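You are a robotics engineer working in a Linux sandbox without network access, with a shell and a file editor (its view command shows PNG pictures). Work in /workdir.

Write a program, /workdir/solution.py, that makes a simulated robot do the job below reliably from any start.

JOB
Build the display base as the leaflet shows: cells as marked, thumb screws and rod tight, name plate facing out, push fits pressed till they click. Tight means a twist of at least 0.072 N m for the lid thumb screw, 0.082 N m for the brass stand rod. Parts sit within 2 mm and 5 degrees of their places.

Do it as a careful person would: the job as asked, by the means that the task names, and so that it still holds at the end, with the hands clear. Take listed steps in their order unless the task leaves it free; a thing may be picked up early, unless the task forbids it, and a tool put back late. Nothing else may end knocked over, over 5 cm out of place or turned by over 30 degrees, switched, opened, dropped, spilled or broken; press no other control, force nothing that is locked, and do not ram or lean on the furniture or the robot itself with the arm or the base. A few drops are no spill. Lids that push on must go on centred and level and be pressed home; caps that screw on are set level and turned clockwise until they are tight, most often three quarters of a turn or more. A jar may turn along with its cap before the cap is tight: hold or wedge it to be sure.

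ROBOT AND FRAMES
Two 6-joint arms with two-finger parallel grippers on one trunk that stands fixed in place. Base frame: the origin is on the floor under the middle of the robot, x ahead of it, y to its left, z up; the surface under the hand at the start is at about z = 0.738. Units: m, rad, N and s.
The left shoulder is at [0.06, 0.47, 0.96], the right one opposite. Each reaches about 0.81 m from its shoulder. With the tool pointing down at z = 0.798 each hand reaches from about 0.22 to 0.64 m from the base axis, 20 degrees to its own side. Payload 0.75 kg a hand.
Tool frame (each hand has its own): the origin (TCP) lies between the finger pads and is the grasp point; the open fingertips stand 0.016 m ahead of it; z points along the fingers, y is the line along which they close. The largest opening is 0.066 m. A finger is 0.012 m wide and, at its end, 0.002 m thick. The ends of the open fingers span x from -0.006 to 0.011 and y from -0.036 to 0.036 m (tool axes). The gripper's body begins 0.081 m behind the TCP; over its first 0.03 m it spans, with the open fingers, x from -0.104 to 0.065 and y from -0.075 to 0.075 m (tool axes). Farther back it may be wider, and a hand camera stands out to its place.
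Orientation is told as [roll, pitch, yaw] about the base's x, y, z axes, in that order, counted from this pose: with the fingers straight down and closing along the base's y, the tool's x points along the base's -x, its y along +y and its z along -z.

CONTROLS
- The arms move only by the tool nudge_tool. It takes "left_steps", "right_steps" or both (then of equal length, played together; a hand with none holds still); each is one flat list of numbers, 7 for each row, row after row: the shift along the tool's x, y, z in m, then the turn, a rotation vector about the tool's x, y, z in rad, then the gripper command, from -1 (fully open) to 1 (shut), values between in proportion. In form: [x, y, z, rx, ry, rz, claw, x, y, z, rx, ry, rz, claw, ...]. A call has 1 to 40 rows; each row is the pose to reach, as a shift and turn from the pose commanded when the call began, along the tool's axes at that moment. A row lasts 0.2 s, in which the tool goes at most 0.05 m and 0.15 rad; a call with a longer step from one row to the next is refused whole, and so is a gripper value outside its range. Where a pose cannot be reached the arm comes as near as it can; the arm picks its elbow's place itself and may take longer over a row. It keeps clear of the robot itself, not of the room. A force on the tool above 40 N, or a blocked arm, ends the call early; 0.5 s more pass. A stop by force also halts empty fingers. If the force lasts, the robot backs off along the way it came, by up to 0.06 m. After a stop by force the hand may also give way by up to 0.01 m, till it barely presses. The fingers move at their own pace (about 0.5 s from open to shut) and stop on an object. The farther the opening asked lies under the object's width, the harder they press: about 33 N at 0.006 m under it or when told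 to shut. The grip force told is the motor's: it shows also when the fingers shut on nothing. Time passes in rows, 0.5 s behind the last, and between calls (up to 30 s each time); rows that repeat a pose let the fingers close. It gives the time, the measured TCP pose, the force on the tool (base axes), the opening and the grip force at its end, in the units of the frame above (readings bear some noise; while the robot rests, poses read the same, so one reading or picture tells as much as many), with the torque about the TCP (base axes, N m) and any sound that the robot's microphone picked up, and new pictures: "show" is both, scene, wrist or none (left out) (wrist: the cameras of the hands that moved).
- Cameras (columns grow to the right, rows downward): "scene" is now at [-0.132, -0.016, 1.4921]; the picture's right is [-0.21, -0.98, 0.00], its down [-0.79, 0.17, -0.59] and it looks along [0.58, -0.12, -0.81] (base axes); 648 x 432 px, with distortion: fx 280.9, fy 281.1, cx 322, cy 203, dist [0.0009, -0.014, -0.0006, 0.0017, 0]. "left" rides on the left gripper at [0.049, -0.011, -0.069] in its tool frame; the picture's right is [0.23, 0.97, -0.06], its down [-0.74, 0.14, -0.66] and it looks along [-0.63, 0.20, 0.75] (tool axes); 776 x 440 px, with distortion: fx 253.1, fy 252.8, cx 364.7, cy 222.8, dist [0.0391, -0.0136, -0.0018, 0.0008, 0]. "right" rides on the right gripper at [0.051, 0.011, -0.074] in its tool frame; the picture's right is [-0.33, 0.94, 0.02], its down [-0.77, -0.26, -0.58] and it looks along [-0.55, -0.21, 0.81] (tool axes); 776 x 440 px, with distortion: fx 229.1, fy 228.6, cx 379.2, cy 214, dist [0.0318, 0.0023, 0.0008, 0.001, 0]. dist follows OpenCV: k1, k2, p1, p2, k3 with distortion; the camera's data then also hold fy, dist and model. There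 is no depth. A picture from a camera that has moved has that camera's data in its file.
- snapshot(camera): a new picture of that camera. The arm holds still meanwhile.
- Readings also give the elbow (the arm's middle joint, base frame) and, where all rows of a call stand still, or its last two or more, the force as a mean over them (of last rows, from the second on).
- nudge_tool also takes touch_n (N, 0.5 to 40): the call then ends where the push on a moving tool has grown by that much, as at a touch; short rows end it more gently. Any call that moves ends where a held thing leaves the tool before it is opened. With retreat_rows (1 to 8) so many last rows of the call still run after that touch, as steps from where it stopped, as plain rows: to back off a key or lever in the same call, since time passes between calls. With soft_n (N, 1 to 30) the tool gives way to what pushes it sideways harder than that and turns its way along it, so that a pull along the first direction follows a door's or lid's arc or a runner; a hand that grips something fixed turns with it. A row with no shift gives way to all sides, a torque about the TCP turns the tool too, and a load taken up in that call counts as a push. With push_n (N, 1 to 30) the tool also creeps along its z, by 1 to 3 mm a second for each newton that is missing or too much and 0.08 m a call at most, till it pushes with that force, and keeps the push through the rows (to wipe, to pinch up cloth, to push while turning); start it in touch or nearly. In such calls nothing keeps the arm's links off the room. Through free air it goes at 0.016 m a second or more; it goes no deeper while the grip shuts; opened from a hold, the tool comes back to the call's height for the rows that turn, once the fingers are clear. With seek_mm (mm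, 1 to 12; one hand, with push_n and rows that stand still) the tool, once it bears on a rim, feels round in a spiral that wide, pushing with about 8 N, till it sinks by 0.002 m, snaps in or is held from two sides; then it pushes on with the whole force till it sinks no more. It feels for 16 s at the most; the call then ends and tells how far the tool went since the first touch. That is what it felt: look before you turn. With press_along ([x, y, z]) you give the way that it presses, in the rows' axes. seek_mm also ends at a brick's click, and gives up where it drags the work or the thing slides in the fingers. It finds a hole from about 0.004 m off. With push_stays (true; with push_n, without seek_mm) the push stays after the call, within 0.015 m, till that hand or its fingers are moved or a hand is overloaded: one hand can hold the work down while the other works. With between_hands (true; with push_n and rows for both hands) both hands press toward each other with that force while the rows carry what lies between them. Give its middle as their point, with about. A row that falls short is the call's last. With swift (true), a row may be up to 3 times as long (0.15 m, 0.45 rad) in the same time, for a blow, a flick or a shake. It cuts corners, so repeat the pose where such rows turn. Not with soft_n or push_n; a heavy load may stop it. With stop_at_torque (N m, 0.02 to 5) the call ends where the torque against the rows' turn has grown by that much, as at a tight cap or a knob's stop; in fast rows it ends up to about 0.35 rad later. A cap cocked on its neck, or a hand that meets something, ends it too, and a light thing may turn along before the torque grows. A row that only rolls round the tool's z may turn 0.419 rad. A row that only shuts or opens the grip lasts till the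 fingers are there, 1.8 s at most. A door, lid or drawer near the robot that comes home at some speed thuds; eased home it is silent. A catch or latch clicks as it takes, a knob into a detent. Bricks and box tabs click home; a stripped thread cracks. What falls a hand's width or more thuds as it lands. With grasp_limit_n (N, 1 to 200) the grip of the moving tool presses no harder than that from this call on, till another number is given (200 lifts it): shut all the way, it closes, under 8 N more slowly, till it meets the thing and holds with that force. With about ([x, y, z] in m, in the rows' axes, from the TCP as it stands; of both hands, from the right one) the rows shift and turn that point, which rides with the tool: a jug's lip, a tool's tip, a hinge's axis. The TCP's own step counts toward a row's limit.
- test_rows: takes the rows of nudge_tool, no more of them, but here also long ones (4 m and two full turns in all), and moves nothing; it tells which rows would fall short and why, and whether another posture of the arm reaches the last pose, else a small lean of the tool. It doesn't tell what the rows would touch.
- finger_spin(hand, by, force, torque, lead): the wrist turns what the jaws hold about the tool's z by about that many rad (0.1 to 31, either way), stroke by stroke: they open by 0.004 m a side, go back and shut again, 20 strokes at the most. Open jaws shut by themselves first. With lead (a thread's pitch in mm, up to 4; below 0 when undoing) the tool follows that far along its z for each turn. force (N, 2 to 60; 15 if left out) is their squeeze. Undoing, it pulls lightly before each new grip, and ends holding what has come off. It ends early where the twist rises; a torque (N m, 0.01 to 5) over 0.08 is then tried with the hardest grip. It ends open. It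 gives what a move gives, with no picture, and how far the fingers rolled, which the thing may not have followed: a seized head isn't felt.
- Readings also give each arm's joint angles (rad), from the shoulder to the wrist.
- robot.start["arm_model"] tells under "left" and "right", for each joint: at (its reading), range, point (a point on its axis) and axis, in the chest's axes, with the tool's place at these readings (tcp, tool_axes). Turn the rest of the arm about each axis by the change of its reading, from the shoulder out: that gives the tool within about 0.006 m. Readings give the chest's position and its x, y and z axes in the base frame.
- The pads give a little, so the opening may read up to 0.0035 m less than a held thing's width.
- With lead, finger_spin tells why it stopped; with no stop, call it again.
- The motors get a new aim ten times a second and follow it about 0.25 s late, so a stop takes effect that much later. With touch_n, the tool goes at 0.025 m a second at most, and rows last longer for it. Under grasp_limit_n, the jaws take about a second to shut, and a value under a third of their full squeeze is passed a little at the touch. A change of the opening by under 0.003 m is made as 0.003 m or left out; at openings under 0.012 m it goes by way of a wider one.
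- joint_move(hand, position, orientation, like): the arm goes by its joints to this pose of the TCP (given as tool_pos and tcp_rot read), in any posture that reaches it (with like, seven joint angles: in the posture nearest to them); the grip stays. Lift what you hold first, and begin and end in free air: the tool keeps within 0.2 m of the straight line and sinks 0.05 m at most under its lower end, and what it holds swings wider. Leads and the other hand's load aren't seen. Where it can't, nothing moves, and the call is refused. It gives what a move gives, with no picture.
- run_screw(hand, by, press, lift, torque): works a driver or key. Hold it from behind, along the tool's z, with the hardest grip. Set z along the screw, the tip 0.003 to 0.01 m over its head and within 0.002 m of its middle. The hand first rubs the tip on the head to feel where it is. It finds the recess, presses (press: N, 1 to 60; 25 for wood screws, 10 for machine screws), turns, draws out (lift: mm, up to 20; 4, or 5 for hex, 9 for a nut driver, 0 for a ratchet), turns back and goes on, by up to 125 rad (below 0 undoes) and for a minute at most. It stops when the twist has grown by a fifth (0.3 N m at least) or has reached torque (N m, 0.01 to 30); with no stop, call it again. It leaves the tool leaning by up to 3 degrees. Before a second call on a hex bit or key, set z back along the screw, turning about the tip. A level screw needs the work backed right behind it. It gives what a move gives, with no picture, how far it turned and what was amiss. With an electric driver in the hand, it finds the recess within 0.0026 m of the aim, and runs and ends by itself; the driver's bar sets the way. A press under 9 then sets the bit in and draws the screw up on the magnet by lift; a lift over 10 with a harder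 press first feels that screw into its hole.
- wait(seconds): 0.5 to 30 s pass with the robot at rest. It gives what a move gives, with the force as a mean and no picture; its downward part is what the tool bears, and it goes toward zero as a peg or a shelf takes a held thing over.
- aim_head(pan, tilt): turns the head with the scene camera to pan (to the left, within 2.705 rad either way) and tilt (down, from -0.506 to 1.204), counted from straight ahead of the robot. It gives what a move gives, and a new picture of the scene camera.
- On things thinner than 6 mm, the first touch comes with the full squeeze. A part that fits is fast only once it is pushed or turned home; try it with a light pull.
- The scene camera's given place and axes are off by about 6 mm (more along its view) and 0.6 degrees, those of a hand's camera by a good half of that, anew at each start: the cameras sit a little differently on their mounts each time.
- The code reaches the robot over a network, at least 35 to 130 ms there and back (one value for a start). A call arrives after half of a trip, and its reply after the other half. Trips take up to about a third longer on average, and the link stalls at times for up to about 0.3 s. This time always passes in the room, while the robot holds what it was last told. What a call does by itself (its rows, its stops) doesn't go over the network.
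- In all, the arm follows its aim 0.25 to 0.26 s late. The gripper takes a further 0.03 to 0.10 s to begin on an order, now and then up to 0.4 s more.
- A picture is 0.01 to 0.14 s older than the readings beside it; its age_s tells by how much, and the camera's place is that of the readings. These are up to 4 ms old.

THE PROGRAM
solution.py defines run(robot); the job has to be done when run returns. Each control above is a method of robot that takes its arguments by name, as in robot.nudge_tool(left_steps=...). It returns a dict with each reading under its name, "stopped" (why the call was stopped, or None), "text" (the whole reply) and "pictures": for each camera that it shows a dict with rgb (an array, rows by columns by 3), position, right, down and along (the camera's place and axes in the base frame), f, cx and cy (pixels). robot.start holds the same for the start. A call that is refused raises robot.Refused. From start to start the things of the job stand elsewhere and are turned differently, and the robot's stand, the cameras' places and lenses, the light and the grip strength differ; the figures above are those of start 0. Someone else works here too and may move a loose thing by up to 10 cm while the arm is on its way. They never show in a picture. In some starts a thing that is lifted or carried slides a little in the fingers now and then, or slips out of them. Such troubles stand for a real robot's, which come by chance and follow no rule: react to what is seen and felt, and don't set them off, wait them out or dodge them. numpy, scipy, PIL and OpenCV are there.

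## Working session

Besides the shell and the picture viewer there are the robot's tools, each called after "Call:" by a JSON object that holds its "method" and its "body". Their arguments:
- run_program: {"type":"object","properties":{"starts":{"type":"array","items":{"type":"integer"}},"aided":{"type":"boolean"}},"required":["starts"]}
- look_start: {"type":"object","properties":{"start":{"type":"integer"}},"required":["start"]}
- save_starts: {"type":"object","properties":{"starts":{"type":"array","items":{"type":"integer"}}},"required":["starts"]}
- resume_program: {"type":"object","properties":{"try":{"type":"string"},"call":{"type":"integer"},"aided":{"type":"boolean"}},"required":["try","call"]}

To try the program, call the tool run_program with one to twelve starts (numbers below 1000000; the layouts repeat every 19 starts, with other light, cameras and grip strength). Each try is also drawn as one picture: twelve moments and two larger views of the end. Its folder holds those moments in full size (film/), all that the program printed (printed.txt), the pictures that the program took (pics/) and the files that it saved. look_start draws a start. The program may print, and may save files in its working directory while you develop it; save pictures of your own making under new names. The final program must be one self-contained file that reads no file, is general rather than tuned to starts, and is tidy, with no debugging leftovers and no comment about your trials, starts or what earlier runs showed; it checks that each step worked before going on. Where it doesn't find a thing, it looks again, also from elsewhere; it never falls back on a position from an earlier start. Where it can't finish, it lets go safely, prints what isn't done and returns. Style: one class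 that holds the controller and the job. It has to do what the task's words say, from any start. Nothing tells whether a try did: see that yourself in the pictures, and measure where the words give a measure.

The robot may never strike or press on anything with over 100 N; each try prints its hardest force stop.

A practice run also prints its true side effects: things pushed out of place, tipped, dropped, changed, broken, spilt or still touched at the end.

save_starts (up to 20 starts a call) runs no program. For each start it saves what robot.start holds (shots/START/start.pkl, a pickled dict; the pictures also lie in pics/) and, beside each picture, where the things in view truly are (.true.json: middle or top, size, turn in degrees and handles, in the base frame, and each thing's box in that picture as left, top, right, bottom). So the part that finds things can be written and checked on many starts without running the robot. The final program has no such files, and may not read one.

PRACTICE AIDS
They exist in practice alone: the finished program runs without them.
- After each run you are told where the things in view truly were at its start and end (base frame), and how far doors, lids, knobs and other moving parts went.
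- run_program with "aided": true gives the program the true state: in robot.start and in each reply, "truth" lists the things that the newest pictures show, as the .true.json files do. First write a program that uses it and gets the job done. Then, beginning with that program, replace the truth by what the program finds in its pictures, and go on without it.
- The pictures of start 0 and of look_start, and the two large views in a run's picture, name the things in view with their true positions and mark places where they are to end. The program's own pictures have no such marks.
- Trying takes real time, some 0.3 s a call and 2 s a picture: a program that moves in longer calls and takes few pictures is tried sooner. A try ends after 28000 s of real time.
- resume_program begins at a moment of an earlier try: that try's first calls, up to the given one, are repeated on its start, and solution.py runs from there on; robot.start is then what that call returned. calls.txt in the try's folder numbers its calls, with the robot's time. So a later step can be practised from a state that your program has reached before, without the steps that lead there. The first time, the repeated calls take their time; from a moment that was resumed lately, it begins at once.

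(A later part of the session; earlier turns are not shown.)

```bash
cd /workdir && cat src/q_seat.py src/r_screw.py
```

```text
    # ------------------------------------------------------------ fitting parts

    def goal(self, step):
        """The pose in which a step's part has to end."""
        support = next(thing for thing in (self.box, *self.parts) if thing.kind == step.support)
        return support.pose @ pose(step.place, step.place[:3, 3] * self.scale * MM)

    def over(self, part, height, aside=(0, 0, 0), lean=(0, 0, 0)):
        """The pose of the tool that holds a part so high over its place, shifted aside and leaning."""
        P = self.goal(part.plan.step) @ part.plan.twin
        return stepped(P, np.r_[height * UP + aside, lean]) @ inv(part.in_hand)

    def offset(self, arm):
        """Where the load is, seen from its place."""
        part = arm.load
        return (self.tool(arm) @ part.in_hand - self.goal(part.plan.step))[:3, 3]

    def height(self, arm):
        return self.offset(arm)[2]

    def level_in_seat(self, part, P, slack):
        """Whether no corner of a part at P is left on the rim of its seat; for a push fit, its click tells that."""
        home = self.goal(part.plan.step) @ part.plan.twin
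        rise = (apply(P, part.model.frame) - apply(home, part.model.frame))[:, 2].max()
        return part.kind in PRESSES or rise < FITS[part.kind].inside + slack

    def entered(self, arm):
        """Whether the load has found its way into its seat."""
        part, offset = arm.load, self.offset(arm)
        return part.fast or (norm(offset[:2]) < 8 * MM and offset[2] < FITS[part.kind].inside
                             and self.level_in_seat(part, self.tool(arm) @ part.in_hand, 1.5 * MM))

    def lower(self, arm, height, aside=(0, 0, 0)):
        """Feels the way down from a height in short steps, till the load rests on something."""
        while height > -2 * MM:
            self.slide(arm, self.over(arm.load, height - 4.5 * MM, aside), 0.002, free=False)
            if self.height(arm) > height - 2 * MM:
                return
            height = self.height(arm)

    def rub(self, arm, poses, push):
        """Drags the load over what it rests on, through some poses of the tool and under a push (N)."""
        tip = arm.load.in_hand[:3, 3]
        drags = unit(np.diff([apply(T, tip) * (1, 1, 0) for T in poses + poses[-1:]], axis=0))
        self.bear(arm, [self.joints(arm, T) for T in poses], push * (0.25 * drags - UP), tip)

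    def wiggle(self, arm, radius, push):
        """Rubs the load round its place in a spiral, out and in again, so that it drops into its seat."""
        part, height, count = arm.load, self.height(arm), np.arange(38)
        sizes = radius * np.interp(count, (0, 28, 37), (0, 1, 0))
        asides = sizes[:, None] * np.c_[np.cos(0.7 * count), np.sin(0.7 * count), 0 * count]
        angles = 5 * sizes * np.sin(0.45 * count) * (SYMMETRY[part.kind] < ROUND)
        self.rub(arm, [self.over(part, height, aside, angle * UP) for aside, angle in zip(asides, angles)], push)
        if self.height(arm) < height - 1.5 * MM:
            self.lower(arm, self.height(arm))

    def drag_in(self, arm, attempt):
        """Sets the load down leaning, drags its lower edge into the opening and stands it up there."""
        part, drag, obstacles = arm.load, DRAGS[arm.load.kind], self.scenery() + self.furniture
        level, ramp = drag.level * self.scale, np.linspace(0, 1, 17)

        def leaning(way, ahead, height, sideways=0.0, share=1.0):
            across = np.cross(UP, way)
            return self.over(part, height, ahead * way + sideways * across, share * drag.lean * across)

        def shortfall(way):
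            T = leaning(way, 0, level - 3 * MM)
            reached = self.line(arm, leaning(way, 2 * drag.start, level + 5 * MM), T)
            return max(-self.room(T, arm.width, obstacles), 0) if reached else math.inf

        ways = drag.ways @ (self.tool(arm) @ part.in_hand)[:3, :2].T
        ways = np.roll(ways, -attempt, 0) if part.kind in THREADS else ways[np.argsort(ways[:, 2])]
        way = min(unit(ways * (1, 1, 0)), key=shortfall)
        self.settle(arm, leaning(way, drag.start, level + 2.5 * MM), part.in_hand[:3, 3], 0.4 * MM, 3)
        self.slide(arm, leaning(way, drag.start, level - 1.5 * MM), 0.002, free=False)
        for first, last, righting in ((drag.start, drag.end, 0), (drag.end, drag.end / 2, 1)):
            height = self.height(arm)
            self.rub(arm, [leaning(way, first + k * (last - first), height, 1.5 * MM * math.sin(4 * math.pi * k), 1 - k * righting)
                           for k in ramp], 2)
        self.lower(arm, self.height(arm))

    def thread_in(self, arm, attempt):
        """Brings a threaded load into its hole, down to where the thread begins."""
        fit = FITS[arm.load.kind]
        self.drag_in(arm, attempt)
        if 0.7 * fit.inside < self.height(arm) < fit.rim + (3 if attempt > 1 else -2) * MM:
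            self.wiggle(arm, 2 * MM, 2)
        self.press(arm, [2, 1])

    def press_home(self, arm, part, T, most):
        """Presses harder and harder, up to a force (N), till a part clicks; as it gives, the tool follows straight down to T."""
        force, left = 3, (self.tool(arm) - T)[2, 3]
        while not part.fast and force < most and left > 0:
            path = [self.joints(arm, shifted(T, (left - ahead * MM) * UP)) for ahead in (0, 0.7, 1.5)]
            self.bear(arm, path, -np.outer(force + np.array([0, 1.5, 3]), UP))
            before, left = left, (self.tool(arm) - T)[2, 3]
            force += 3 if left > before - MM else 1
        self.press(arm, [force / 2, 2, 1])

    def push_in(self, arm, attempt):
        """Lowers the load straight onto its seat, helps it off the rim and presses it."""
        part = arm.load
        fit, aside = FITS[part.kind], (0, 1.5, -1.5, 3, -3)[attempt] * MM * np.cross(UP, self.tool(arm)[:3, 1])
        self.settle(arm, self.over(part, fit.rim + 3 * MM, aside), part.in_hand[:3, 3], 0.4 * MM, 3)
        self.lower(arm, fit.rim, aside)
        for radius in (2 * MM, 3.5 * MM):
            if part.fast or not fit.inside < self.height(arm) < fit.rim + 3 * MM:
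                break
            if part.kind in DRAGS and self.height(arm) < DRAGS[part.kind].level + 2 * MM:
                self.check_hold(arm, self.observe(arm))
                self.drag_in(arm, attempt)
            else:
                self.wiggle(arm, radius, 4)
        self.press_home(arm, part, self.over(part, -3 * MM), fit.force if self.height(arm) < fit.inside + 4 * MM else 0)

    def face_seat(self, arm):
        """Of the turns in which the load fits its seat, takes the one that best suits the hold as it has come out."""
        part, obstacles, options = arm.load, self.scenery() + self.furniture, []
        fit, planned = FITS[part.kind], part.plan.twin
        for k in range(SYMMETRY[part.kind]):
            part.plan.twin = planned @ pose(rz(2 * math.pi * k / SYMMETRY[part.kind]))
            T = self.over(part, 0)
            ends = [self.joints(arm, shifted(T, height * UP)) for height in (0, fit.rim + 0.035)]
            if all(q is not None for q in ends):
                cost = max(self.strain(q, T) for q in ends) + 4 * T[2, 1] ** 2 + 0.15 * bool(k)
                options.append((cost + 0.2 * (3 - self.room(T, part.plan.release, obstacles) / MM) ** 2, k, part.plan.twin))
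        part.plan.twin = min(options)[2] if options else planned

    def insert(self, arm):
        """Brings the load into its seat and lets go."""
        part = arm.load
        fit, enter = FITS[part.kind], self.thread_in if part.kind in THREADS else self.push_in
        self.face_seat(arm)
        self.travel(arm, self.over(part, fit.rim + 0.03))
        self.check_hold(arm, self.observe(arm))
        self.settle(arm, self.over(part, fit.rim + 6 * MM), part.in_hand[:3, 3], 2 * MM, 2)
        for attempt in range(5):
            self.check_hold(arm, self.observe(arm))
            if self.room(self.over(part, fit.inside - 2 * MM), arm.width, self.scenery()) < -1.5 * MM:
                raise Setback(f"the {part.kind} sits badly in the fingers")
            enter(arm, attempt)
            self.check_hold(arm, self.observe(arm))
            if self.entered(arm):
                part.step = part.plan.step
                return self.release(arm)
            self.lift(arm, max(fit.rim - self.height(arm), 0) + 6 * MM)
        raise Setback(f"the {part.kind} does not find its seat")

    def seated(self, views, part):
        """Whether pictures show a part in the seat where it was let go; they also tell how deep."""
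        goal, fit = self.goal(part.step) @ part.plan.twin, FITS[part.kind]
        part.pose, lean = shifted(goal, fit.inside / 3 * UP), 7 if part.kind in ("screw", "plate") else 2
        part.pose, share = self.refit(views, part, spread((0.6, 0.6, 1 + fit.inside / MM / 3), (lean, lean, 1)), np.zeros(3))
        miss = step_between(goal, part.pose)
        for view in views:
            expect(view, self.scenery(part))
        return (share > 0.5 and norm(miss[:2]) < 2.5 * MM and miss[2] < fit.inside + MM
                and self.level_in_seat(part, part.pose, 2.5 * MM) and colour_match(views, part.model, part.pose) > -0.4)

    def poke(self, part):
        """Presses a part home with the fingertips; the board takes the push through its cap once that is on."""
        top = next((other for other in self.parts if (part.kind, other.kind) == ("board", "cap") and other.step), part)
        options, obstacles = [], self.scenery(top) + self.furniture
        fold = SYMMETRY[top.kind]
        for grasp, k, arm in itertools.product(self.grasps(PRESSES[top.kind]), range(fold), self.arms.values()):
            hold = self.grasp_pose(grasp, pose(rz(2 * math.pi * k / fold)), 0)
            T = top.pose @ hold
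            on_top = apply(T, TIP)[2] > top.pose[2, 3]
            q = self.joints(arm, shifted(T, 0.03 * UP)) if T[2, 2] < -0.6 and abs(T[2, 1]) < 0.15 and on_top else None
            if q is not None and q[2] > 0.55:
                corner = np.array([np.clip(-25 * T[2, 0], -4.5, 4.5), 0, 0]) * MM
                cost = 3 * self.strain(q, T) + 0.1 * norm(q - arm.q) + 0.5 * arm.parked
                options.append((cost, len(options), arm, hold @ pose(p=-corner), grasp.width))
        for _, _, arm, hold, width in sorted(options):
            if self.room(top.pose @ hold, width, obstacles) > 0:
                break
        else:
            raise Setback(f"no hand can press the {part.kind}")
        self.open_to(self.call_up(arm), 0.04)
        self.travel(arm, shifted(top.pose @ hold, 0.025 * UP))
        self.observe(arm)
        self.open_to(arm, width)
        self.settle(arm, shifted(top.pose @ hold, 6 * MM * UP), TIP, 0.7 * MM, 3)
        self.slide(arm, shifted(top.pose @ hold, -2 * MM * UP), 0.003, free=False)
        self.press_home(arm, part, shifted(top.pose @ hold, -10 * MM * UP), 28)
        self.open_to(arm, width + 5 * MM)
        self.lift(arm, 0.03)
        if not part.fast:
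            raise Setback(f"the {part.kind} does not click")

    # ------------------------------------------------------------ screwing

    def swing(self, part):
        """The arm that turns an upright part farthest in one hold, and the tool's poses about its axis, clockwise."""
        heights, width = THREADS[part.kind].heights, THREADS[part.kind].width
        obstacles, best = self.scenery(part) + self.furniture, (3, None, None)
        axis = pose(p=self.goal(part.step)[:3, 3])
        for tilt, height, arm in itertools.product((0, -12, -22, 22, -30, 30, -36, -42, 42, -50), heights, self.arms.values()):
            hold = pose(ry(tilt * DEG) @ POINTING_DOWN, height * part.model.unit * UP) @ pose(p=4.5 * MM * UP - TIP)
            if best[0] > 60 or gap_between([(HAND_BODY, hold)], [(part.model, pose(p=7 * MM * UP))], 0.01) < 8 * MM:
                continue
            poses = [pose(rz(-yaw * DEG)) @ hold for yaw in range(0, 360, 5)]
            joints = [self.joints(arm, axis @ T) for T in poses]
            free = [q is not None and q[2] > 0.55 and q[4] > 0.4 and abs(q[5]) < 2.95
                    and self.line(arm, axis @ T, shifted(axis @ T, 0.03 * UP))
                    and self.room(shifted(axis @ T, 2 * MM * UP), (width + 14) * MM, obstacles) > 1.5 * MM
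                    for q, T in zip(joints, poses)]
            arc = []
            for k in range(-len(poses), len(poses)):
                smooth = free[k] and arc and abs(joints[k] - joints[k - 1]).max() < 0.25
                arc = [*arc, poses[k]] if smooth else [poses[k]] if free[k] else []
                if len(arc) * (1 - abs(tilt) / 150) > best[0]:
                    best = (len(arc) * (1 - abs(tilt) / 150), arm, arc)
        if not best[1]:
            raise Setback(f"no hand can turn the {part.kind}")
        return best[1:]

    def tighten(self, part):
        """Turns a threaded part, stroke by stroke, till it is down and the hardest grip slips on it."""
        thread, heights, twists = THREADS[part.kind], [], []
        arm, arc = self.swing(part)
        upright = arc[0][2, 2] < -0.999
        speed, stroke = 0.09 if upright else 0.04, (len(arc) - 1) * 5 / 360

        def height():
            return (part.pose - self.goal(part.step))[2, 3]

        def holds():
            return pose(p=self.goal(part.step)[:3, 3] + np.clip(height() - 2 * MM, 0, 4 * MM) * UP) @ arc

        def tight():
            few, many = max(math.ceil(1.7 / stroke), 3), math.ceil(3.5 / stroke)
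            slipped = len(twists) >= few and np.mean(twists[-few:]) > 0.1
            stalled = len(twists) > many and np.mean(twists[-many:]) > 0.065 and heights[-many] - heights[-1] < 0.8 * MM
            return (slipped or stalled) and heights[-1] < 4.5 * MM

        self.open_to(self.call_up(arm), (thread.width + 22) * MM)
        self.travel(arm, holds()[0] @ pose(p=-0.025 * UP))
        self.observe(arm)
        while not tight():
            if len(heights) * stroke > thread.turns:
                raise Setback(f"the {part.kind} does not get tight")
            self.open_to(arm, (thread.width + 14) * MM)
            self.settle(arm, holds()[0], TIP, 1.2 * MM, 2)
            part.pose = shifted(self.goal(part.step), height() * UP)
            part.pose, _ = self.refit([self.observe(arm)], part, spread((0.3, 0.3, 2), (0.7, 0.7, 0)), np.zeros(3))
            heights.append(height())
            if norm(apply(self.tool(arm), TIP) - apply(holds()[0], TIP)) > 2 * MM:
                self.slide(arm, holds()[0])
            path = [q for q in (self.joints(arm, T) for T in holds()) if q is not None]
            self.grip(arm, 0)
            if abs(arm.width - thread.width * part.model.unit + MM) > 2.5 * MM or len(path) < 5:
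                raise Setback(f"the fingers missed the {part.kind}")
            twists.append(self.twist(arm, [path[0]] + self.eased(arm, path, speed)[:-4], 2.5 if twists and height() < 5 * MM else 5, upright))
            self.open_to(arm, (thread.width + 14) * MM)
            back = path[-4::-1] + np.outer(np.linspace(1, 0, len(path) - 3), (arm.q - path[-4]) * (upright, upright, upright, 0, 0, 0))
            self.follow(arm, [arm.q] * 3 + ([] if tight() else self.eased(arm, [arm.q, *back], speed)), swift=upright)
        self.slide(arm, self.tool(arm) @ pose(p=-0.025 * UP), free=False)

    def twist(self, arm, path, push, swift):
        """Turns what the fingers hold along a path, pushing it down; gives the torque at the end, as reckoned in two ways."""
        self.bear(arm, path, [-push * UP] * len(path), swift=swift)
        torque = (arm.wrench[3:] @ arm.read[:3, 2] + STIFFNESS[5] * (arm.q - arm.aim)[5]) / 2 / arm.read[2, 2]
        self.press(arm, [1, 0])
        return torque
```

```bash
cd /workdir && cat src/s_job.py src/p_handle.py
```

```text
    # ------------------------------------------------------------ the job

    def loose(self, kind):
        return [part for part in self.parts if part.kind == kind and not part.step]

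    def nearest_arm(self, point):
        return min(self.arms.values(), key=lambda arm: norm(apply(self.kit, point) - SHOULDER[arm.hand]) + 0.04 * arm.parked)

    def seek(self, kind, point=None):
        """Looks for a missing part: round the point where it was last, then all over the table."""
        rounds = [[np.array([side * x, y, 0]) * MM for x, y in SURVEY_SPOTS] for side in (1, -1)]
        if point is not None:
            rounds = [[point * (1, 1, 0)] * 3, *sorted(rounds, key=lambda points: norm(np.mean(points, 0) - point))]
        for points in rounds:
            if sum(part.kind == kind for part in self.parts) < COUNTS[kind]:
                self.search(self.look_round(self.nearest_arm(np.mean(points, 0)), points, 0.22))

    def fetch(self, step):
        """Takes up a part for a step in a grasp that suits its place; on the way it may be put down and taken anew."""
        for _ in range(8):
            if not self.loose(step.kind):
                self.seek(step.kind)
            for self.in_work in self.loose(step.kind):
                if not self.in_work.read:
                    self.read_plate(self.in_work)
            plans = [(plan.cost, number, plan, part) for number, part in enumerate(self.loose(step.kind))
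                     if (plan := self.route(part, self.goal(step)))]
            if not plans:
                raise Setback(f"no {step.kind} is found that a hand can take")
            _, _, plan, self.in_work = min(plans)
            plan.step, plan.twin = step, inv(self.goal(step)) @ plan.end
            if step.kind == "lid" and plan.final:
                self.preview(plan)
            if self.pick(self.in_work, plan):
                if plan.final:
                    return plan.arm
                self.put_down(plan.arm, plan.end)
                self.in_work.relays += 1
                self.in_work.read = step.kind != "plate"
        raise Setback(f"no grasp takes the {step.kind} to its place")

    def preview(self, plan):
        """Looks at the box in the posture of a plan's end, before the load hides it."""
        self.call_up(plan.arm).claw = -1.0
        self.travel(plan.arm, shifted(self.grasp_pose(plan.grasp, plan.end, plan.depth), 0.045 * UP))
        self.observe(plan.arm)

    def place(self, step):
        """Puts a part into its seat, and sees that it has stayed there unless it clicked."""
        arm = self.fetch(step)
        part = arm.load
        self.insert(arm)
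        part.pose = self.goal(step) @ part.plan.twin
        if not part.fast:
            self.grip(arm, 0.05)
            views = [self.observe(arm)]
            if part.kind == "plate":
                views += self.look_round(arm, [part.pose[:3, 3]], 0.14, unit(part.pose[:3, 1] - UP))
            if not self.seated(views, part):
                raise Setback(f"the {part.kind} does not sit in its place")

    def fasten(self, part):
        self.in_work = part
        if part.kind in PRESSES:
            self.poke(part)
        elif part.kind in THREADS:
            self.tighten(part)
        part.fast = True

    def undone(self):
        """What is left to do, in order, as (step, part in its seat or None); both screws go in before one is tightened."""
        seats = [(step, next((part for part in self.parts if part.step is step), None)) for step in self.steps]
        kinds = [step.kind for step in self.steps]
        return sorted((seat for seat in seats if not (seat[1] and seat[1].fast)),
                      key=lambda seat: (kinds.index(seat[0].kind), bool(seat[1]) and seat[0].kind == "screw"))

    def free_hands(self):
        """Lets go of whatever is held, where it is safe, and draws the hands up."""
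        for arm in self.arms.values():
            part = arm.load
            if part and part.plan.final and self.entered(arm):
                part.step = part.plan.step
            if part and not part.step and arm.width > MM:
                self.lift(arm, 0.035)
                self.put_back(arm)
            elif not arm.parked:
                self.press(arm, [0])
                self.grip(arm, arm.width + 6 * MM)
                if part:
                    part.pose, arm.load = self.tool(arm) @ part.in_hand, None
                self.lift(arm, 0.04)

    def recover(self, stubborn):
        """Frees the hands and looks anew at the part in work; one that stubbornly won't click will be taken out again."""
        self.free_hands()
        part = self.in_work
        if not part or part.fast:
            return
        point = apply(part.pose, part.model.middle)
        if part.step and not (stubborn and part.kind in PRESSES):
            if self.seated(self.look_round(self.nearest_arm(point), [point] * 2, 0.19), part):
                return
        self.forget(part)
        self.seek(part.kind, point)

    def build(self):
        """Works through the leaflet; after a setback the step is taken up again from what the cameras then show."""
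        setbacks, upset = {}, False
        while self.undone():
            key = id(self.undone()[0][0])
            try:
                if upset:
                    self.recover(stubborn=setbacks.get(key, 0) % 3 == 0)
                upset = False
                for step, part in self.undone()[:1]:
                    self.fasten(part) if part else self.place(step)
            except (Setback, self.robot.Refused) as setback:
                self.say(setback)
                setbacks[key], upset = setbacks.get(key, 0) + 1, True
                if setbacks[key] > PATIENCE:
                    return
            for step, part in itertools.product(self.steps, self.parts):
                if part.step is step and part.fast:
                    part.pose = self.goal(step)

    def take_stock(self):
        views = self.survey()
        self.search(views)
        self.read_marks(views)

    def withdraw(self):
        if any(arm.load for arm in self.arms.values()) or self.undone():
            self.free_hands()
        for arm in self.arms.values():
            self.park(arm)

    def run(self):
        for stages in ((self.take_stock, self.build), (self.withdraw,)):
            try:
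                for stage in stages:
                    stage()
            except (Setback, self.robot.Refused) as setback:
                self.say(setback)
        left = [step.kind + (" (not fast)" if part else "") for step, part in self.undone()]
        print("Not done: " + ", ".join(left) if left else "The display base is built.")

    def say(self, setback):
        print(f"Setback: {setback}")


def run(robot):
    cv2.setNumThreads(1)
    Builder(robot).run()
    # ------------------------------------------------------------ picking up and putting down

    def open_to(self, arm, width):
        """Sets the opening that the fingers take with the next move."""
        arm.claw = float(np.clip(1 - 2 * width / OPENING, -1, 1))

    def grip(self, arm, width):
        self.open_to(arm, width)
        self.send(arm, [arm.aim] * 2)

    def lift(self, arm, height):
        """Draws the hand up, as straight as the arm allows."""
        T = self.tool(arm)
        path = self.raised(arm, T, T[2, 3] + height) or [arm.q - (0, 2 * height, 0, 0, 0, 0)]
        self.follow(arm, self.eased(arm, [arm.q, *path], 0.02), free=False)

    def recognise(self, view, part):
        """Updates a loose part's pose from a picture taken close to it, also if it has rolled or been moved a little way."""
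        things, middle, doubt, finds = self.scenery(part), apply(part.pose, part.model.middle), spread((4, 4, 0.7), (2, 2, 8)), []
        expect(view, things)
        tips = np.outer((-20 * DEG, 20 * DEG), unit(np.cross(UP, part.pose[:3, 2]))) if part.kind == "screw" else ()
        close = fit([view], [(part.model, part.pose)], things, middle, 0.3 * doubt, 3, False, swell_of(part.model))
        for handicap, (T, share) in ((0.03, (close.move @ part.pose, close.share)), (0, self.refit([view], part, doubt, None, tips))):
            handicap += 0.06 * (norm(apply(T, part.model.frame) - apply(part.pose, part.model.frame)).mean() > 3 * MM)
            score = max(merit([view], part.kind, part.model, things, T, share), 2 * share - 1)
            finds.append(Record(score=score - handicap, pose=T, read=part.read))
        if max(find.score for find in finds) < 0.8:
            finds += [Record(score=find.score - 0.12, pose=find.pose, read=part.kind != "plate")
                      for find in find_parts([view], part.kind, part.model, things, 1)]
        best = max(finds, key=lambda find: find.score)
        if best.score < 0.6:
            raise Setback(f"the {part.kind} is not where it was")
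        part.pose, part.read = best.pose, best.read

    def pick(self, part, plan):
        """Takes a part up as planned; gives False where a close look shows that it needs another plan."""
        arm, grasp = self.call_up(plan.arm), plan.grasp
        part.pose = plan.start
        self.open_to(arm, grasp.width + 0.025)
        self.travel(arm, shifted(self.grasp_pose(grasp, part.pose, plan.depth), 0.045 * UP))
        view = self.observe(arm, needs_box=False)
        self.recognise(view, part)
        T = self.grasp_pose(grasp, part.pose, plan.depth)
        rooms = [self.room(shifted(T, rise * MM * UP), plan.opening, self.scenery(part), grasp.width) for rise in range(3)]
        T = shifted(T, np.argmax(np.minimum(rooms, MM) - 0.3 * MM * np.arange(3)) * MM * UP)
        if (max(rooms) < -MM or not self.line(arm, self.tool(arm), T)
                or norm(step_between(plan.start, part.pose)[3:]) > 14 * DEG or not part.read):
            return False
        self.open_to(arm, plan.opening)
        self.settle(arm, shifted(T, 0.018 * UP), TIP, MM, 3)
        self.settle(arm, T, TIP, 0.8 * MM, 2)
        part.pose, share = self.refit([self.look(arm), view], part, spread((2, 2, 0.7), (2, 2, 4)))
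        if share < 0.45:
            raise Setback(f"the {part.kind} is not where it was")
        if plan.depth < 0:
            self.slide(arm, shifted(T, -3.5 * MM * UP), 0.002, free=False)
        self.grip(arm, 0)
        if abs(arm.width - grasp.width + MM) > 2.5 * MM or arm.width < 0.5 * MM:
            raise Setback(f"the fingers missed the {part.kind}")
        held = inv(self.tool(arm)) @ part.pose
        squared = turn_onto(held[:3, :3] @ grasp.R[:, 1], np.array([0, 1.0, 0])) @ held[:3, :3]
        part.in_hand = pose(squared, apply(held, grasp.point) * (1, 0, 1)) @ pose(p=-grasp.point)
        arm.load, part.plan, part.origin = part, plan, part.pose
        self.lift(arm, 0.045)
        self.check_hold(arm, self.look(arm), 1.5)
        return True

    def check_hold(self, arm, view, play=0.6):
        """Sees how the load sits in the fingers; it slides up or down and turns between the pads more easily than else."""
        part = arm.load
        if arm.width < max(part.plan.grasp.width - 6 * MM, 0.5 * MM):
            raise Setback(f"the {part.kind} has slipped")
        part.pose = view.tool @ part.in_hand
        doubt = np.c_[spread((play, 0.4, play / 2), (1.5, 5, 1.5), view.tool), np.r_[2 * MM * UP, 0, 0, 0]]
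        swings = np.outer(np.array([-16, -8, 8, 16]) * DEG, view.tool[:3, 1])
        T, share = self.refit([view], part, doubt, part.plan.grasp.point, swings)
        if share < 0.7:
            wide = self.refit([view], part, spread((4, 0.4, 4), (2, 15, 2), view.tool), part.plan.grasp.point)
            T, share = wide if wide[1] > share + 0.08 else (T, share)
        if share < 0.4:
            raise Setback(f"the {part.kind} has shifted in the fingers")
        before, after = (project(view, apply(P, part.model.frame)) for P in (part.pose, T))
        if norm(after - before)[at_pixels(view.valid, before)].mean() > 0.4:
            part.pose, part.in_hand = T, inv(view.tool) @ T

    def release(self, arm):
        part = arm.load
        self.grip(arm, part.plan.release)
        part.pose, arm.load = self.tool(arm) @ part.in_hand, None
        self.lift(arm, 0.035)

    def put_down(self, arm, P):
        """Sets the load down in the pose P."""
        part = arm.load
        self.travel(arm, shifted(P, 0.04 * UP) @ inv(part.in_hand))
        self.check_hold(arm, self.observe(arm))
        self.settle(arm, shifted(P, 0.025 * UP) @ inv(part.in_hand), TIP, MM, 2)
        self.slide(arm, shifted(P, -1.5 * MM * UP) @ inv(part.in_hand), 0.005, free=False)
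        self.press(arm, [1, 0])
        self.release(arm)

    def put_back(self, arm):
        """Sets the load down where it came from, or else on any face and free spot that suit the hold."""
        part, options = arm.load, []
        obstacles = self.scenery() + self.furniture
        places = [(0.0 if norm(part.origin[:2, 3] - self.box.pose[:2, 3]) > 0.11 else 5.0, part.origin)]
        for spot, (rank, face) in itertools.product(self.free_spots(part), enumerate(FACES[part.kind][part.kind in THREADS:])):
            places += [(1.0 + rank, shifted(rest, spot)) for rest in rest_poses(part.kind, part.model, face, 8)]
        for (cost, P), k in itertools.product(places, range(SYMMETRY[part.kind])):
            P = P @ pose(rz(2 * math.pi * k / SYMMETRY[part.kind]))
            T = P @ inv(part.in_hand)
            q = self.joints(arm, shifted(T, 0.04 * UP)) if T[2, 2] < 0 else None
            if q is not None:
                overlap = max(-self.room(T, part.plan.release, obstacles), 0)
                options.append((cost + self.strain(q, T) + overlap / MM, len(options), shifted(P, overlap * UP)))
        if not options:
            raise Setback(f"there is nowhere to put the {part.kind} down")
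        self.put_down(arm, min(options)[2])
```

```bash
cd /workdir && cat src/c_models.py src/n_look.py
```

```text
# ---------------------------------------------------------------- the kit, in mm before its scale
# The kit's frame: origin under the box's middle, x to the right, y away from the robot, z up.

BAYS = (-28, 0, 28)
TABLE_LEVEL = -9
RACK_HOLES = ((150, -106.3), (150, -58.1))
ROD_STAND = (-345.1, 48.8)


def finger_shapes(side):
    """One finger in the tool's axes, with the inner edge of its tip at y = 0."""
    cuts = [(15.2, -0.9, 8.5, 0, 2), (-40.8, -22.3, 21.2, 5.6, 22), (-54, -27, 30, 7, 27), (-86, -21, 25, 10, 27)]
    shapes = []
    for front, back in zip(cuts, cuts[1:]):
        shape = block("finger", (0, 1), (0, 1), (0, 1), sharp=not shapes)
        shape.corners = np.array([(cut[1 + i], side * cut[3 + j], cut[0])
                                  for i in (0, 1) for j in (0, 1) for cut in (back, front)], float)
        shapes.append(shape)
    return shapes


FINGERS = {side: solid(finger_shapes(side), 1) for side in (-1, 1)}
HAND_BODY = solid([block("finger", (-24, 24), (-75, 75), (-100, -73)), block("finger", (38, 70), (-40, 40), (-100, -64)),
                   block("finger", (-104, 45), (-30, 30), (-140, -92)), block("finger", (-35, 35), (-35, 35), (-230, -100))], 1)
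TIP = np.array([3.8, 0, 16.2]) * MM


def fingers_at(T, width):
    return [(model, T @ pose(p=(0, side * width / 2, 0))) for side, model in FINGERS.items()]


def hand_at(T, width):
    """All of a hand that can touch; the pads stand a millimetre beyond the fingers that are seen."""
    return fingers_at(T @ pose(p=MM * UP), width) + [(HAND_BODY, T)]


def slotted(stuff, x, y, length, width, zs):
    """A block with a slot for the name plate."""
    return [block("black", span(x, 63), span(y, 3.8), paint(zs[1])),
            *(block(stuff, span(x, length), (y + k * 1.9, y + k * width / 2), zs) for k in (-1, 1)),
            *(block(stuff, (x + k * 31.5, x + k * length / 2), span(y, 3.8), zs) for k in (-1, 1))]


def box_shapes():
    shapes = [block("pine", (-95, 95), (-60, 60), (0, 8), sharp=False),
              block("brass", (-7, 7), (-7, 7), (8, 29)), drum("black", 0, 0, 3, paint(29)),
              block("holder", (-71, -13), (-42, 42), (8, 12))]
    for k in (-1, 1):
        shapes += [block("pine", (-95, 95), (55 * k, 60 * k), (0, 34)),
                   block("pine", (90 * k, 95 * k), (-55, 55), (0, 34)),
                   block("pine", (74 * k, 90 * k), (-8, 8), (8, 29)), drum("black", 82 * k, 0, 2.45, paint(29)),
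                   block("pine", (80 * k, 90 * k), (45, 55), (8, 29)),
                   block("pine", (80 * k, 90 * k), (-55, -45), (8, 29)),
                   drum("white", 41 - 19 * k, 32 * k, 3, (8, 14)),
                   drum("grey", 41 + 19 * k, 32 * k, 4.5, (8, 14)),
                   drum("grey", 41 + 19 * k, 32 * k, 2, (14, 20), sharp=False)]
    for y in BAYS:
        shapes += [block("unknown", (-16.2, -13.2), span(y, 12), (12, 20.7)),
                   block("unknown", (-70.8, -67.8), span(y, 12), (12, 20.7)),
                   block("holder", (-45, -39), span(y - 8.7, 2.4), (12, 17), sharp=False),
                   block("holder", (-45, -39), span(y + 8.7, 2.4), (12, 17), sharp=False)]
    return shapes


def mat_shapes():
    shapes = [block("mat", (-400, 400), (-170, 130), (TABLE_LEVEL, 0)),
              block("table", (-600, 600), (-220, 400), (-60, TABLE_LEVEL), sharp=False),
              block("beech", (138, 162), (-120.3, -44.1), (0, 14)),
              *slotted("beech", 245, -120, 72, 12, (0, 8.3)),
              block("beech", span(ROD_STAND[0], 30), span(ROD_STAND[1], 30), (0, 26.7))]
    shapes += [drum("black", x, y, 2.65, paint(14)) for x, y in RACK_HOLES]
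    shapes += [block("beech", (-210, -181.3), span(y + k * 7.2, 3.8), (0, 2.4)) for y in (-23.3, -69.2, -115) for k in (-1, 1)]
    shapes += [block("beech", (-320.4, -280.6), span(y, 6), (0, 8)) for y in (-102, -48.3)]
    return shapes


PART_SHAPES = {
    "cell": [drum("blue", 0, 0, 6.93, (-24.5, 9.8)), drum("copper", 0, 0, 6.93, (9.8, 23.6)),
             drum("steel", 0, 0, 2.5, (23.8, 25), sharp=False)],
    "board": [block("green", (-26, 26), (-38, 38), (0, 2)),
              drum("unknown", -19, -32, 2.3, paint(2)), drum("unknown", 19, 32, 2.1, paint(2)),
              block("steel", (-3.9, 13.9), (-24.9, -7.1), (2, 12)), drum("steel", 5, -16, 2.6, (12, 32)),
              block("black", (-15, 9), (12, 24), (2, 3.3)), block("brass", (-10, 4), (17, 19), (3.3, 8.9)),
              block("black", (14, 22), (-2, 8), (2, 3.4)), drum("black", -17, -10, 2.9, (2, 8.6))],
    "flasher": [block("red", (-13, 13), (-7, 7), (0, 9.9)), block("black", (-6, 6), (-3, 3), (9.9, 10.6))],
    "lid": [block("walnut", (-89.6, 89.6), (-54.6, 54.6), (0, 5)),
            drum("brass", 0, 0, 12.9, (5, 17.9)), drum("black", 0, 0, 3.1, paint(17.9)),
            drum("black", -52, 32, 3.6, (5, 13)), drum("black", 52, 32, 3.6, (5, 13)),
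            drum("unknown", -82, 0, 2.5, paint(5)), drum("unknown", 82, 0, 2.5, paint(5)),
            drum("unknown", 46, -16, 4, paint(5)),
            *slotted("walnut", -37, -40, 70, 10, (5, 13))],
    "screw": [drum("brass", 0, 0, 2.4, (0, 12)), drum("brass", 0, 0, 5, (12, 16)), drum("brass", 0, 0, 8, (16, 23.5)),
              drum("brass", 0, 0, 7, (23.5, 24))],
    "lamp": [drum("chrome", 0, 0, 9, (0, 17), sharp=False), drum("steel", 0, 0, 9, paint(17)),
             drum("white", 0, 0, 6.6, (17, 18), sharp=False), drum("white", 0, 0, 4.5, (18, 20), sharp=False)],
    "cap": [drum("black", 0, 0, 10, (0, 14)), drum("grey", 0, 0, 7.1, (14, 15.2))],
    "plate": [block("brass", (-31, 31), (-1.5, 1.5), (0, 24))],
    "rod": [drum("brass", 0, 0, 2.5, (0, 24.6)), drum("brass", 0, 0, 5.9, (24.6, 124.5)),
            drum("brass", 0, 0, 3.6, (124.5, 133.6))],
    "mount": [drum("grey", 0, 0, 10.3, (0, 16)), drum("grey", 0, 0, 16, (16, 19)), drum("brass", 0, 0, 2.9, (19, 26.5))],
}
COUNTS = {**dict.fromkeys(PART_SHAPES, 1), "cell": 3, "screw": 2, "lamp": 2}
# By which colours a loose part is first noticed, and at which heights they show.
MAIN_COLOURS = {"lid": (["walnut"], (5, 12)), "board": (["green"], (3, 11)), "mount": (["grey"], (12, 19)),
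                "rod": (["brass"], (6, 50, 80)), "cell": (["blue", "copper"], (7, 14)), "flasher": (["red"], (6, 13)),
                "cap": (["black", "grey"], (5, 13)), "lamp": (["white"], (10, 17, 22)), "screw": (["brass"], (8, 15)),
                "plate": (["brass"], (3, 10, 18))}
# In how many turns about its z axis a part looks and fits the same.
ROUND = 24
SYMMETRY = {**dict.fromkeys(PART_SHAPES, ROUND), "board": 1, "flasher": 2, "lid": 1, "plate": 1}
# Where a part is gripped: the point, the closing directions about z (degrees), its width, how far the tips pass it.
GRIPS = {
    "cell": [((0, 0, z), (0,), 14, (4.5, 3)) for z in (-11, 11, 0)],
    "board": [((5, -16, 7), (0, 90, 180, 270), 17.8, (3.5, 2, 0.5))],
    "flasher": [((0, 0, 5), (0,), 14, (3.5, 2, 0.5)), ((0, 0, 5), (90,), 26, (3.5, 2, 0.5))],
    "lid": [((0, 0, 11.5), range(0, 360, 15), 25.8, (5, 3, 1.5))],
    "screw": [((0, 0, 20), (0,), 15.8, (5, 3.5))],
    "lamp": [((0, 0, 10), (0,), 18, (6, 3.5))],
    "cap": [((0, 0, 8), (0,), 20, (5, 3))],
    "plate": [*(((x, 0, 18), (0, 180), 3, (6.5, 4)) for x in (0, -14, 14)), ((0, 0, 16), (90, 270), 62, (-2.5, -3.5, -4.5))],
    "rod": [((0, 0, z), (0,), 11.8, (9, 3.5)) for z in (50, 65, 85, 110)],
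    "mount": [((0, 0, 17.5), (0,), 32, (6, 3.5))],
}
# Further grips, only good for getting a part out of a cramped place.
SPARE_GRIPS = {
    "cell": [((0, 0, z), (0,), 14, (3, 1.5)) for z in (-5, 5, -17, 17, -22, 21)],
    "board": [((5, -16, 22), range(0, 360, 30), 5.2, (6, 2))],
    "flasher": [((x, 0, 6), (0,), 14, (3, 1, -0.5)) for x in (0, -6, 6, -11, 11)],
    "screw": [((0, 0, z), (0,), width, (3, 1.5)) for z, width in ((17, 15.8), (23, 15.8), (4, 4.6))],
    "lamp": [((0, 0, 13), (0,), 18, (3, 1))],
    "cap": [((0, 0, 11), (0,), 20, (3, 1))],
    "plate": [((x, 0, 18), (0, 180), 3, (4, 0)) for x in (-26, 26)],
    "rod": [((0, 0, z), (0,), 11.8, (4, 2)) for z in (45, 70)],
    "mount": [((0, 0, 23), (0,), 5.8, (3, 1.5)), ((0, 0, 7), (0,), 20.6, (4, 2))],
}
# Where the fingertips press a part home, in the same form.
PRESSES = {
    "cell": [((-6.9, 0, 0), (0,), 4, (0,))],
    "board": [((5, -16, 32), range(0, 360, 30), 0, (0,))],
    "flasher": [((0, 0, 10.6), range(0, 180, 30), 0, (0,))],
    "lamp": [((0, 0, 17), (0,), 13.5, (0,))],
    "cap": [((0, 0, 15.2), (0,), 4, (0,))],
    "mount": [((0, 0, 19), (0,), 12, (0,))],
}
# Between which pitches of the hand (degrees) its camera hardly sees where a part's tip is, and how much that weighs.
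BLIND_PITCHES = {"screw": (0, 65, 1.5), "rod": (5, 180, 0.8)}
# At which heights a threaded part can be turned, its width there and the most turns that it may take.
THREADS = {"screw": Record(heights=(21.5,), width=15.8, turns=9), "rod": Record(heights=(108, 85, 62), width=11.8, turns=14)}
# How a part goes in: how far above its place it first touches, below which height it has found its way,
# and how hard it is pressed while it is still held (N).
FITS = {kind: Record(rim=rim * MM, inside=inside * MM, force=force) for kind, rim, inside, force in (
    ("cell", 8.7, 6.5, 8), ("board", 6, 3.5, 26), ("flasher", 5.5, 2, 26), ("lid", 16.5, 2, 5), ("screw", 12.3, 9, 0),
    ("lamp", 7.9, 6.3, 20), ("cap", 10, 7, 14), ("plate", 7.7, 2.5, 10), ("rod", 24, 14, 0), ("mount", 8.8, 6.3, 14))}
# How a close fit is dragged in: the height at which its lower edge touches, how far it leans (degrees),
# from where to where it is dragged, and in which of its own directions that can be done.
DRAGS = {kind: Record(level=level * MM, lean=lean * DEG, start=start * MM, end=end * MM, ways=unit(np.array(ways)))
         for kind, level, lean, start, end, ways in (
    ("lid", 8.3, 2, -1.5, 5, ((3, 5), (-3, 5), (3, -5), (-3, -5))),
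    ("screw", 12.5, 8, -2.5, 1, ((-1, 0), (1, 0), (-1, 0), (0, 1), (0, -1))),
    ("plate", 10.2, 4, -2, 3, ((1, 0), (-1, 0))),
    ("rod", 24.6, 8, -2.5, 1, ((1, 0), (0, 1), (1, 0), (0, -1), (-1, 0))))}
# The leaflet's steps: the part, what it goes on and its place there.
STEPS = [Record(kind=kind, support=support, place=place) for kind, support, place in (
    *(("cell", "box", pose(ry(math.pi / 2), (-42, y, 19))) for y in BAYS),
    ("board", "box", pose(p=(41, 0, 14))),
    ("flasher", "board", pose(p=(-3, 18, 3.3))),
    ("lid", "box", pose(p=(0, 0, 29))),
    *(("screw", "lid", pose(p=(x, 0, -7.5))) for x in (82, -82)),
    *(("lamp", "lid", pose(p=(x, 32, 5))) for x in (-52, 52)),
    ("cap", "board", pose(p=(5, -16, 22))),
    ("plate", "lid", pose(p=(-37, -40, 5))),
    ("rod", "lid", pose(p=(0, 0, -6.7))),
    ("mount", "rod", pose(p=(0, 0, 124.5))))]
# The turns that lay a part on the faces on which it can rest, the usual one first;
# threaded parts are put down on the second.
UPRIGHT, ON_SIDE, ON_HEAD = np.eye(3), ry(math.pi / 2), ry(math.pi)
FACES = {"cell": [ON_SIDE], "board": [UPRIGHT], "lid": [UPRIGHT], "rod": [UPRIGHT, ON_SIDE],
         "flasher": [UPRIGHT, rx(math.pi / 2), ON_HEAD], "plate": [UPRIGHT, rx(-math.pi / 2), rx(math.pi / 2)],
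         "screw": [ON_SIDE, ry(70 * DEG), ON_HEAD], "lamp": [UPRIGHT, ON_SIDE], "cap": [UPRIGHT, ON_SIDE, ON_HEAD],
         "mount": [UPRIGHT, ry(70 * DEG), ry(150 * DEG)]}


def rest_poses(kind, model, face, turns):
    """The poses of a part that rests on one face on the level 0, with its middle over the origin."""
    upright = abs(face[2, 2]) > 0.99
    T = pose(face, -face @ model.middle)
    T = shifted(T, -apply(T, model.frame)[:, 2].min() * UP)
    return [pose(rz(2 * math.pi * k / turns)) @ T for k in range(max(turns // SYMMETRY[kind], 1) if upright else turns)]


    # ------------------------------------------------------------ looking

    def look(self, arm):
        """A new picture from a hand's camera, placed where the camera truly is."""
        view = make_view(self.listen(self.robot.snapshot(camera=arm.hand))["pictures"][arm.hand])
        self.place_view(arm, view, arm.q, arm.width)
        return view

    def place_view(self, arm, view, q, width):
        view.arm, view.q, view.width, view.tool = arm, q, width, self.tool(arm, q)
        view.pose, view.cover = view.tool @ self.mount(arm), fingers_at(view.tool, width)

    def sighting_miss(self, arm, sighting, errors):
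        """How far a camera pose that was measured lies from the one that the errors give."""
        camera, stretch = self.mount(arm, errors), 1.0
        if sighting.q is not None:
            camera = self.tool(arm, sighting.q, errors) @ camera
            stretch = arm.scale * (1 + errors[24]) / sighting.scale
        pivot = pose(p=stretch * sighting.pivot)
        return step_between(pivot, camera @ inv(pose(sighting.camera, stretch * sighting.camera[:3, 3])) @ pivot)

    def sighting_slopes(self, arm, sighting, steps):
        miss = self.sighting_miss(arm, sighting, arm.errors)
        return miss, np.array([100 * (self.sighting_miss(arm, sighting, arm.errors + step / 100) - miss) for step in steps.T]).T

    def calibrate(self, arm, view):
        """Learns from where a picture shows the fingers and the kit how the arm's readings err."""
        known = [(self.box.model, self.box.pose), (self.mat.model, self.mat.pose)]
        ray = unit(view.tool[:3, 3] - view.pose[:3, 3])
        trials = ((None, moved_view(view, inv(view.tool)), fingers_at(np.eye(4), view.width), [], np.zeros(3)),
                  (view.q, view, known, self.scenery(self.box, self.mat), view.pose[:3, 3] - ray * view.pose[2, 3] / ray[2]))
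        trials[0][1].cover = []
        for q, seen, things, others, pivot in trials:
            sighting = Record(q=q, camera=seen.pose, pivot=pivot, scale=self.scale)
            slopes = self.sighting_slopes(arm, sighting, arm.doubt)[1]
            doubt = np.linalg.cholesky(slopes @ slopes.T + spread(1, 0.3) ** 2)
            for rough in (1, 0.3):
                result = fit([moved_view(seen, sighting.camera @ inv(seen.pose))], things, others, pivot,
                             rough * doubt + (1 - rough) * spread(1.5, 0.5))
                sighting.camera = inv(result.move) @ sighting.camera
            good = result.share > 0.55 and result.count > 60
            if good:
                sighting.weights = np.linalg.inv(np.linalg.cholesky(result.covariance + spread(0.2, 0.06) ** 2))
                arm.sightings.append(sighting)
        for _ in range(2):
            weight, pull = np.eye(len(arm.sizes)), arm.errors / (arm.sizes + 1e-12)
            for sighting in arm.sightings:
                miss, slopes = (sighting.weights @ a for a in self.sighting_slopes(arm, sighting, np.diag(arm.sizes)))
                trust = 1 / (1 + miss @ miss / 20) if hasattr(sighting, "used") else 1.0
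                weight, pull, sighting.used = weight + trust * slopes.T @ slopes, pull + trust * slopes.T @ miss, True
            arm.errors = arm.errors - arm.sizes * np.linalg.solve(weight, pull)
        arm.doubt = arm.sizes[:, None] * np.linalg.cholesky(np.linalg.inv(weight))
        if arm.sizes[24]:
            self.set_scale(arm.scale * (1 + arm.errors[24]))
        return good

    def set_scale(self, scale):
        self.scale = scale
        self.mat = Record(kind="mat", model=solid(mat_shapes(), scale), pose=np.eye(4))
        self.box = Record(kind="box", model=solid(box_shapes(), scale), pose=np.eye(4))

    def vantage(self, arm, point, distance, lowest, earlier=(), way=-UP):
        """A pose of the tool from which its camera sees a point about that way, unlike the earlier postures given."""
        random, mount, options = self.random, self.mount(arm), []
        sight = unit(mount[:3, :3] @ (0, -0.3, 1) * (1, 0.3, 1))
        for _ in range(500):
            R = turn(np.r_[random.normal(size=2) * 0.35, 0]) @ rz(random.uniform(0, 2 * math.pi)) @ POINTING_DOWN
            far = distance * random.uniform(1, 1.25)
            T = pose(R, point - R @ (mount[:3, 3] + far * sight))
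            q = self.joints(arm, T)
            if q is not None and T[2, 3] > lowest and R[2, 2] < -0.7:
                novelty = min([norm((q - other) * (1, 1, 1, 2, 1, 0.7)) for other in earlier] + [1.3])
                cost = -5 * R @ sight @ way + 2 * far / distance - novelty + 0.1 * norm(q - arm.q) + 3 * max(0.7 - q[2], 0)
                options.append((cost, len(options), T))
        for _, _, T in sorted(options):
            if self.clearance(arm, T, 0.03) >= 0.025:
                return T
        return None

    def reach(self, arm, T):
        """Tries to take the open hand to a vantage point."""
        if T is None:
            return False
        try:
            self.open_to(arm, OPENING)
            self.travel(arm, T)
        except Setback as setback:
            self.say(setback)
            return False
        return True

    def survey(self):
        """Finds the kit from the head, then looks it over with both hands, which also calibrates them."""
        for arm in self.arms.values():
            arm.mount = inv(arm.read) @ make_view(self.robot.start["pictures"][arm.hand]).pose
            self.jump(arm, pose(POINTING_DOWN, PARK[arm.hand]))
            arm.parked = True
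        for pan, tilt in ((-0.1, 0.9), (0.2, 1.0), (-0.4, 0.8)):
            view = make_view(self.take(self.robot.aim_head(pan=pan, tilt=tilt))["pictures"]["scene"])
            self.kit, scale, share = find_kit(view)
            if share > 0.45:
                break
        else:
            raise Setback("the kit is not to be seen")
        self.set_scale(scale)
        self.furniture = find_leaflet(moved_view(view, inv(self.kit)))
        views = []
        for hand, side in (("right", 1), ("left", -1)):
            arm = self.call_up(self.arms[hand])
            arm.scale = self.scale
            arm.sizes[24] *= not views
            postures, good = [], 0
            for x, y in SURVEY_SPOTS:
                T = self.vantage(arm, np.array([side * x, y, 0]) * MM, 0.26, 0.2 if good else 0.23, postures)
                if self.reach(arm, T):
                    postures.append(arm.q)
                    views.append(self.look(arm))
                    good += self.calibrate(arm, views[-1])
            if good < 3:
                raise Setback(f"the {hand} hand's camera does not make out the kit")
            arm.scale, arm.sizes[24], arm.errors[24] = self.scale, 0, 0
        for view in views:
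            self.place_view(view.arm, view, view.q, view.width)
        return views

    def search(self, views):
        """Adds the missing parts that the views show to those that are known."""
        for view in views:
            expect(view, self.scenery() + self.furniture)
        for kind in MAIN_COLOURS:
            wanted = COUNTS[kind] - sum(part.kind == kind for part in self.parts)
            model = solid(PART_SHAPES[kind], self.scale)
            for find in find_parts(views, kind, model, self.scenery() + self.furniture, wanted)[:wanted] if wanted else []:
                if find.score > (0.65 if kind == "plate" else 0.78):
                    self.parts.append(Record(kind=kind, model=model, pose=find.pose, step=None, fast=False, relays=0,
                                             read=kind != "plate"))
                    for view in views:
                        expect_too(view, model, find.pose)

    def look_round(self, arm, points, distance, way=-UP):
        """Pictures of some points, each in another posture."""
        views = []
        for point in points:
            T = self.vantage(self.call_up(arm), point, distance, 0.5 * distance * way[2] ** 2, [view.q for view in views], way)
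            if self.reach(arm, T):
                views.append(self.observe(arm, needs_box=False))
        return views

    def read_marks(self, views):
        """Turns each cell's place so that its copper end lies on the orange mark in its bay."""
        for step in self.steps[:COUNTS["cell"]]:
            ends = apply(self.goal(step), np.array([(6.6, 0, 18), (6.6, 0, -18)]) * self.scale * MM)
            redness = [at_pixels(view.log, project(view, ends)) @ (1, 0, -1) for view in views
                       if in_sight(view, ends, project(view, ends)).all()]
            if sum(np.sign(plus - minus) for plus, minus in redness) < 0:
                step.place = step.place @ pose(rx(math.pi))

    def lettering(self, view, plate, side):
        """How dark the marks are on the lower and on the upper half of one of the plate's faces."""
        x, z = np.meshgrid(np.arange(-26, 26.1, 0.5), np.r_[6:11, 14:19])
        points = apply(plate.pose, np.stack([x, np.full_like(x, 1.5 * side), z], -1) * plate.model.unit)
        yellow = between_pixels(view.log, project(view, points))[..., :2].mean(-1)
        return np.median((ndimage.grey_closing(yellow, (1, 15)) - yellow)[:, 8:-8], 1).reshape(2, -1).mean(1)

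    def read_plate(self, plate):
        """Looks at the plate's faces and turns its pose so that the name is on its -y side and upright."""
        middle, readings = apply(plate.pose, plate.model.middle), []
        for out in (plate.pose[:3, 1], -plate.pose[:3, 1]):
            for view in self.look_round(self.nearest_arm(middle), [middle], 0.14, -unit(out + UP)) if out[2] > -0.5 else []:
                self.recognise(view, plate)
                facing = unit(view.pose[:3, 3] - apply(plate.pose, plate.model.middle)) @ plate.pose[:3, 1]
                lower, upper = self.lettering(view, plate, np.sign(facing))
                if abs(facing) > 0.3:
                    readings.append(Record(marks=max(lower, upper), back=-np.sign(facing) * plate.pose[:3, 1],
                                           top=np.sign(upper - lower) * plate.pose[:3, 2]))
        if not readings:
            raise Setback("no camera gets to see the plate's face")
        best = max(readings, key=lambda reading: reading.marks)
        if best.marks < 0.025:
            if any(reading.back @ best.back < 0 for reading in readings):
                raise Setback("the plate shows no name")
            best = Record(back=-best.back, top=UP + plate.pose[:3, 2] / 2)
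        side, upright = plate.pose[:3, 1] @ best.back, plate.pose[:3, 2] @ best.top
        flip = rz(math.pi * (side < 0)) @ ry(math.pi * (upright < 0))
        plate.pose, plate.read = plate.pose @ pose(flip, plate.model.middle) @ pose(p=-plate.model.middle), True

    def forget(self, part):
        self.parts = [other for other in self.parts if other is not part]

    def observe(self, arm, needs_box=True):
        """A new picture, which also tells where the mat and the box have slid and how high the hand truly is."""
        view = self.look(arm)
        self.track(view, [self.mat], [self.box, *self.parts], spread((2, 2, 0.6), (0.2, 0.2, 0.4)), 100)
        if norm(view.tool[:2, 3] - self.box.pose[:2, 3]) < 0.22 and not (arm.load and arm.load.kind == "lid"):
            built = [self.box, *(part for part in self.parts if part.step)]
            doubt = spread((4, 4, 1.2), (0.4, 0.4, 2))
            result = self.track(view, built, [], doubt, 300)
            if result.share < 0.6 and result.count > 200 and self.find_again(view, built):
                result = self.track(view, built, [], doubt, 200)
            if needs_box and result.share < 0.45 and result.count > 300:
                raise Setback("the box is not where it was")
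        return view

    def find_again(self, view, group):
        """Searches a picture widely for the box and all that is built into it."""
        pivot, finds = pose(p=self.box.pose[:3, 3]), []
        for step in self.random.normal(size=(30, 6)) @ spread((25, 25, 0), (0, 0, 9)) * np.linspace(0.5, 2, 30)[:, None]:
            move = stepped(pivot, step) @ inv(pivot)
            result = fit([view], [(thing.model, move @ thing.pose) for thing in group], self.scenery(*group) + self.held(view),
                         apply(move, pivot[:3, 3]), spread((12, 12, 0), (0, 0, 6)))
            finds.append(Record(share=result.share * (result.count > 200), move=result.move @ move))
        best = max(finds, key=lambda find: find.share)
        for thing in group if best.share > 0.65 else ():
            thing.pose = best.move @ thing.pose
        return best.share > 0.65

    def held(self, view):
        load = view.arm.load
        return [(load.model, view.tool @ load.in_hand)] if load else []

    def track(self, view, group, riders, doubt, fewest):
        """Follows things that slide on their base; what else the picture shows to be amiss is put down to the arm."""
        arm, pivot = view.arm, view.tool[:3, 3] * (1, 1, 0) + 0.02 * UP
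        result = self.match([view], group, pivot, doubt, self.held(view))
        if result.share >= 0.6 and result.count >= fewest:
            step = step_between(pose(p=pivot), result.move @ pose(p=pivot))
            slid = stepped(pose(p=pivot), step * (1, 1, 0, 0, 0, 1)) @ pose(p=-pivot)
            for thing in (*group, *riders):
                thing.pose = slid @ thing.pose
            arm.fix = slid @ inv(result.move) @ arm.fix
            self.place_view(arm, view, view.q, view.width)
        return result

    def match(self, views, group, pivot, doubt, others=(), turns=(), swell=0.0):
        """The best fit for things that move as one: close to where they were, more widely, and after some turns."""
        others = [*self.scenery(*group), *others]

        def fitted(move, rough, search=True):
            things = [(thing.model, move @ thing.pose) for thing in group]
            result = fit(views, things, others, apply(move, pivot), rough * doubt, 2 if len(turns) else 3, search, swell)
            result.move = result.move @ move
            return result

        trials = [(0, fitted(np.eye(4), 0.3)), (0.03, fitted(np.eye(4), 1))]
        trials += [(0.03, fitted(pose(turn(vector), pivot) @ pose(p=-pivot), 0.7)) for vector in turns]
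        if len(turns):
            trials = [(handicap, fitted(result.move, 0.5, False)) for handicap, result in trials]
        return fitted(max(trials, key=lambda trial: trial[1].closeness - trial[0])[1].move, 0.3, False)

    def refit(self, views, thing, doubt, pivot=None, turns=()):
        """Where pictures show a thing near its known pose, and the share of its edges that they show there."""
        pivot = apply(thing.pose, thing.model.middle if pivot is None else pivot)
        result = self.match(views, [thing], pivot, doubt, (), turns, swell_of(thing.model))
        return result.move @ thing.pose, result.share
```

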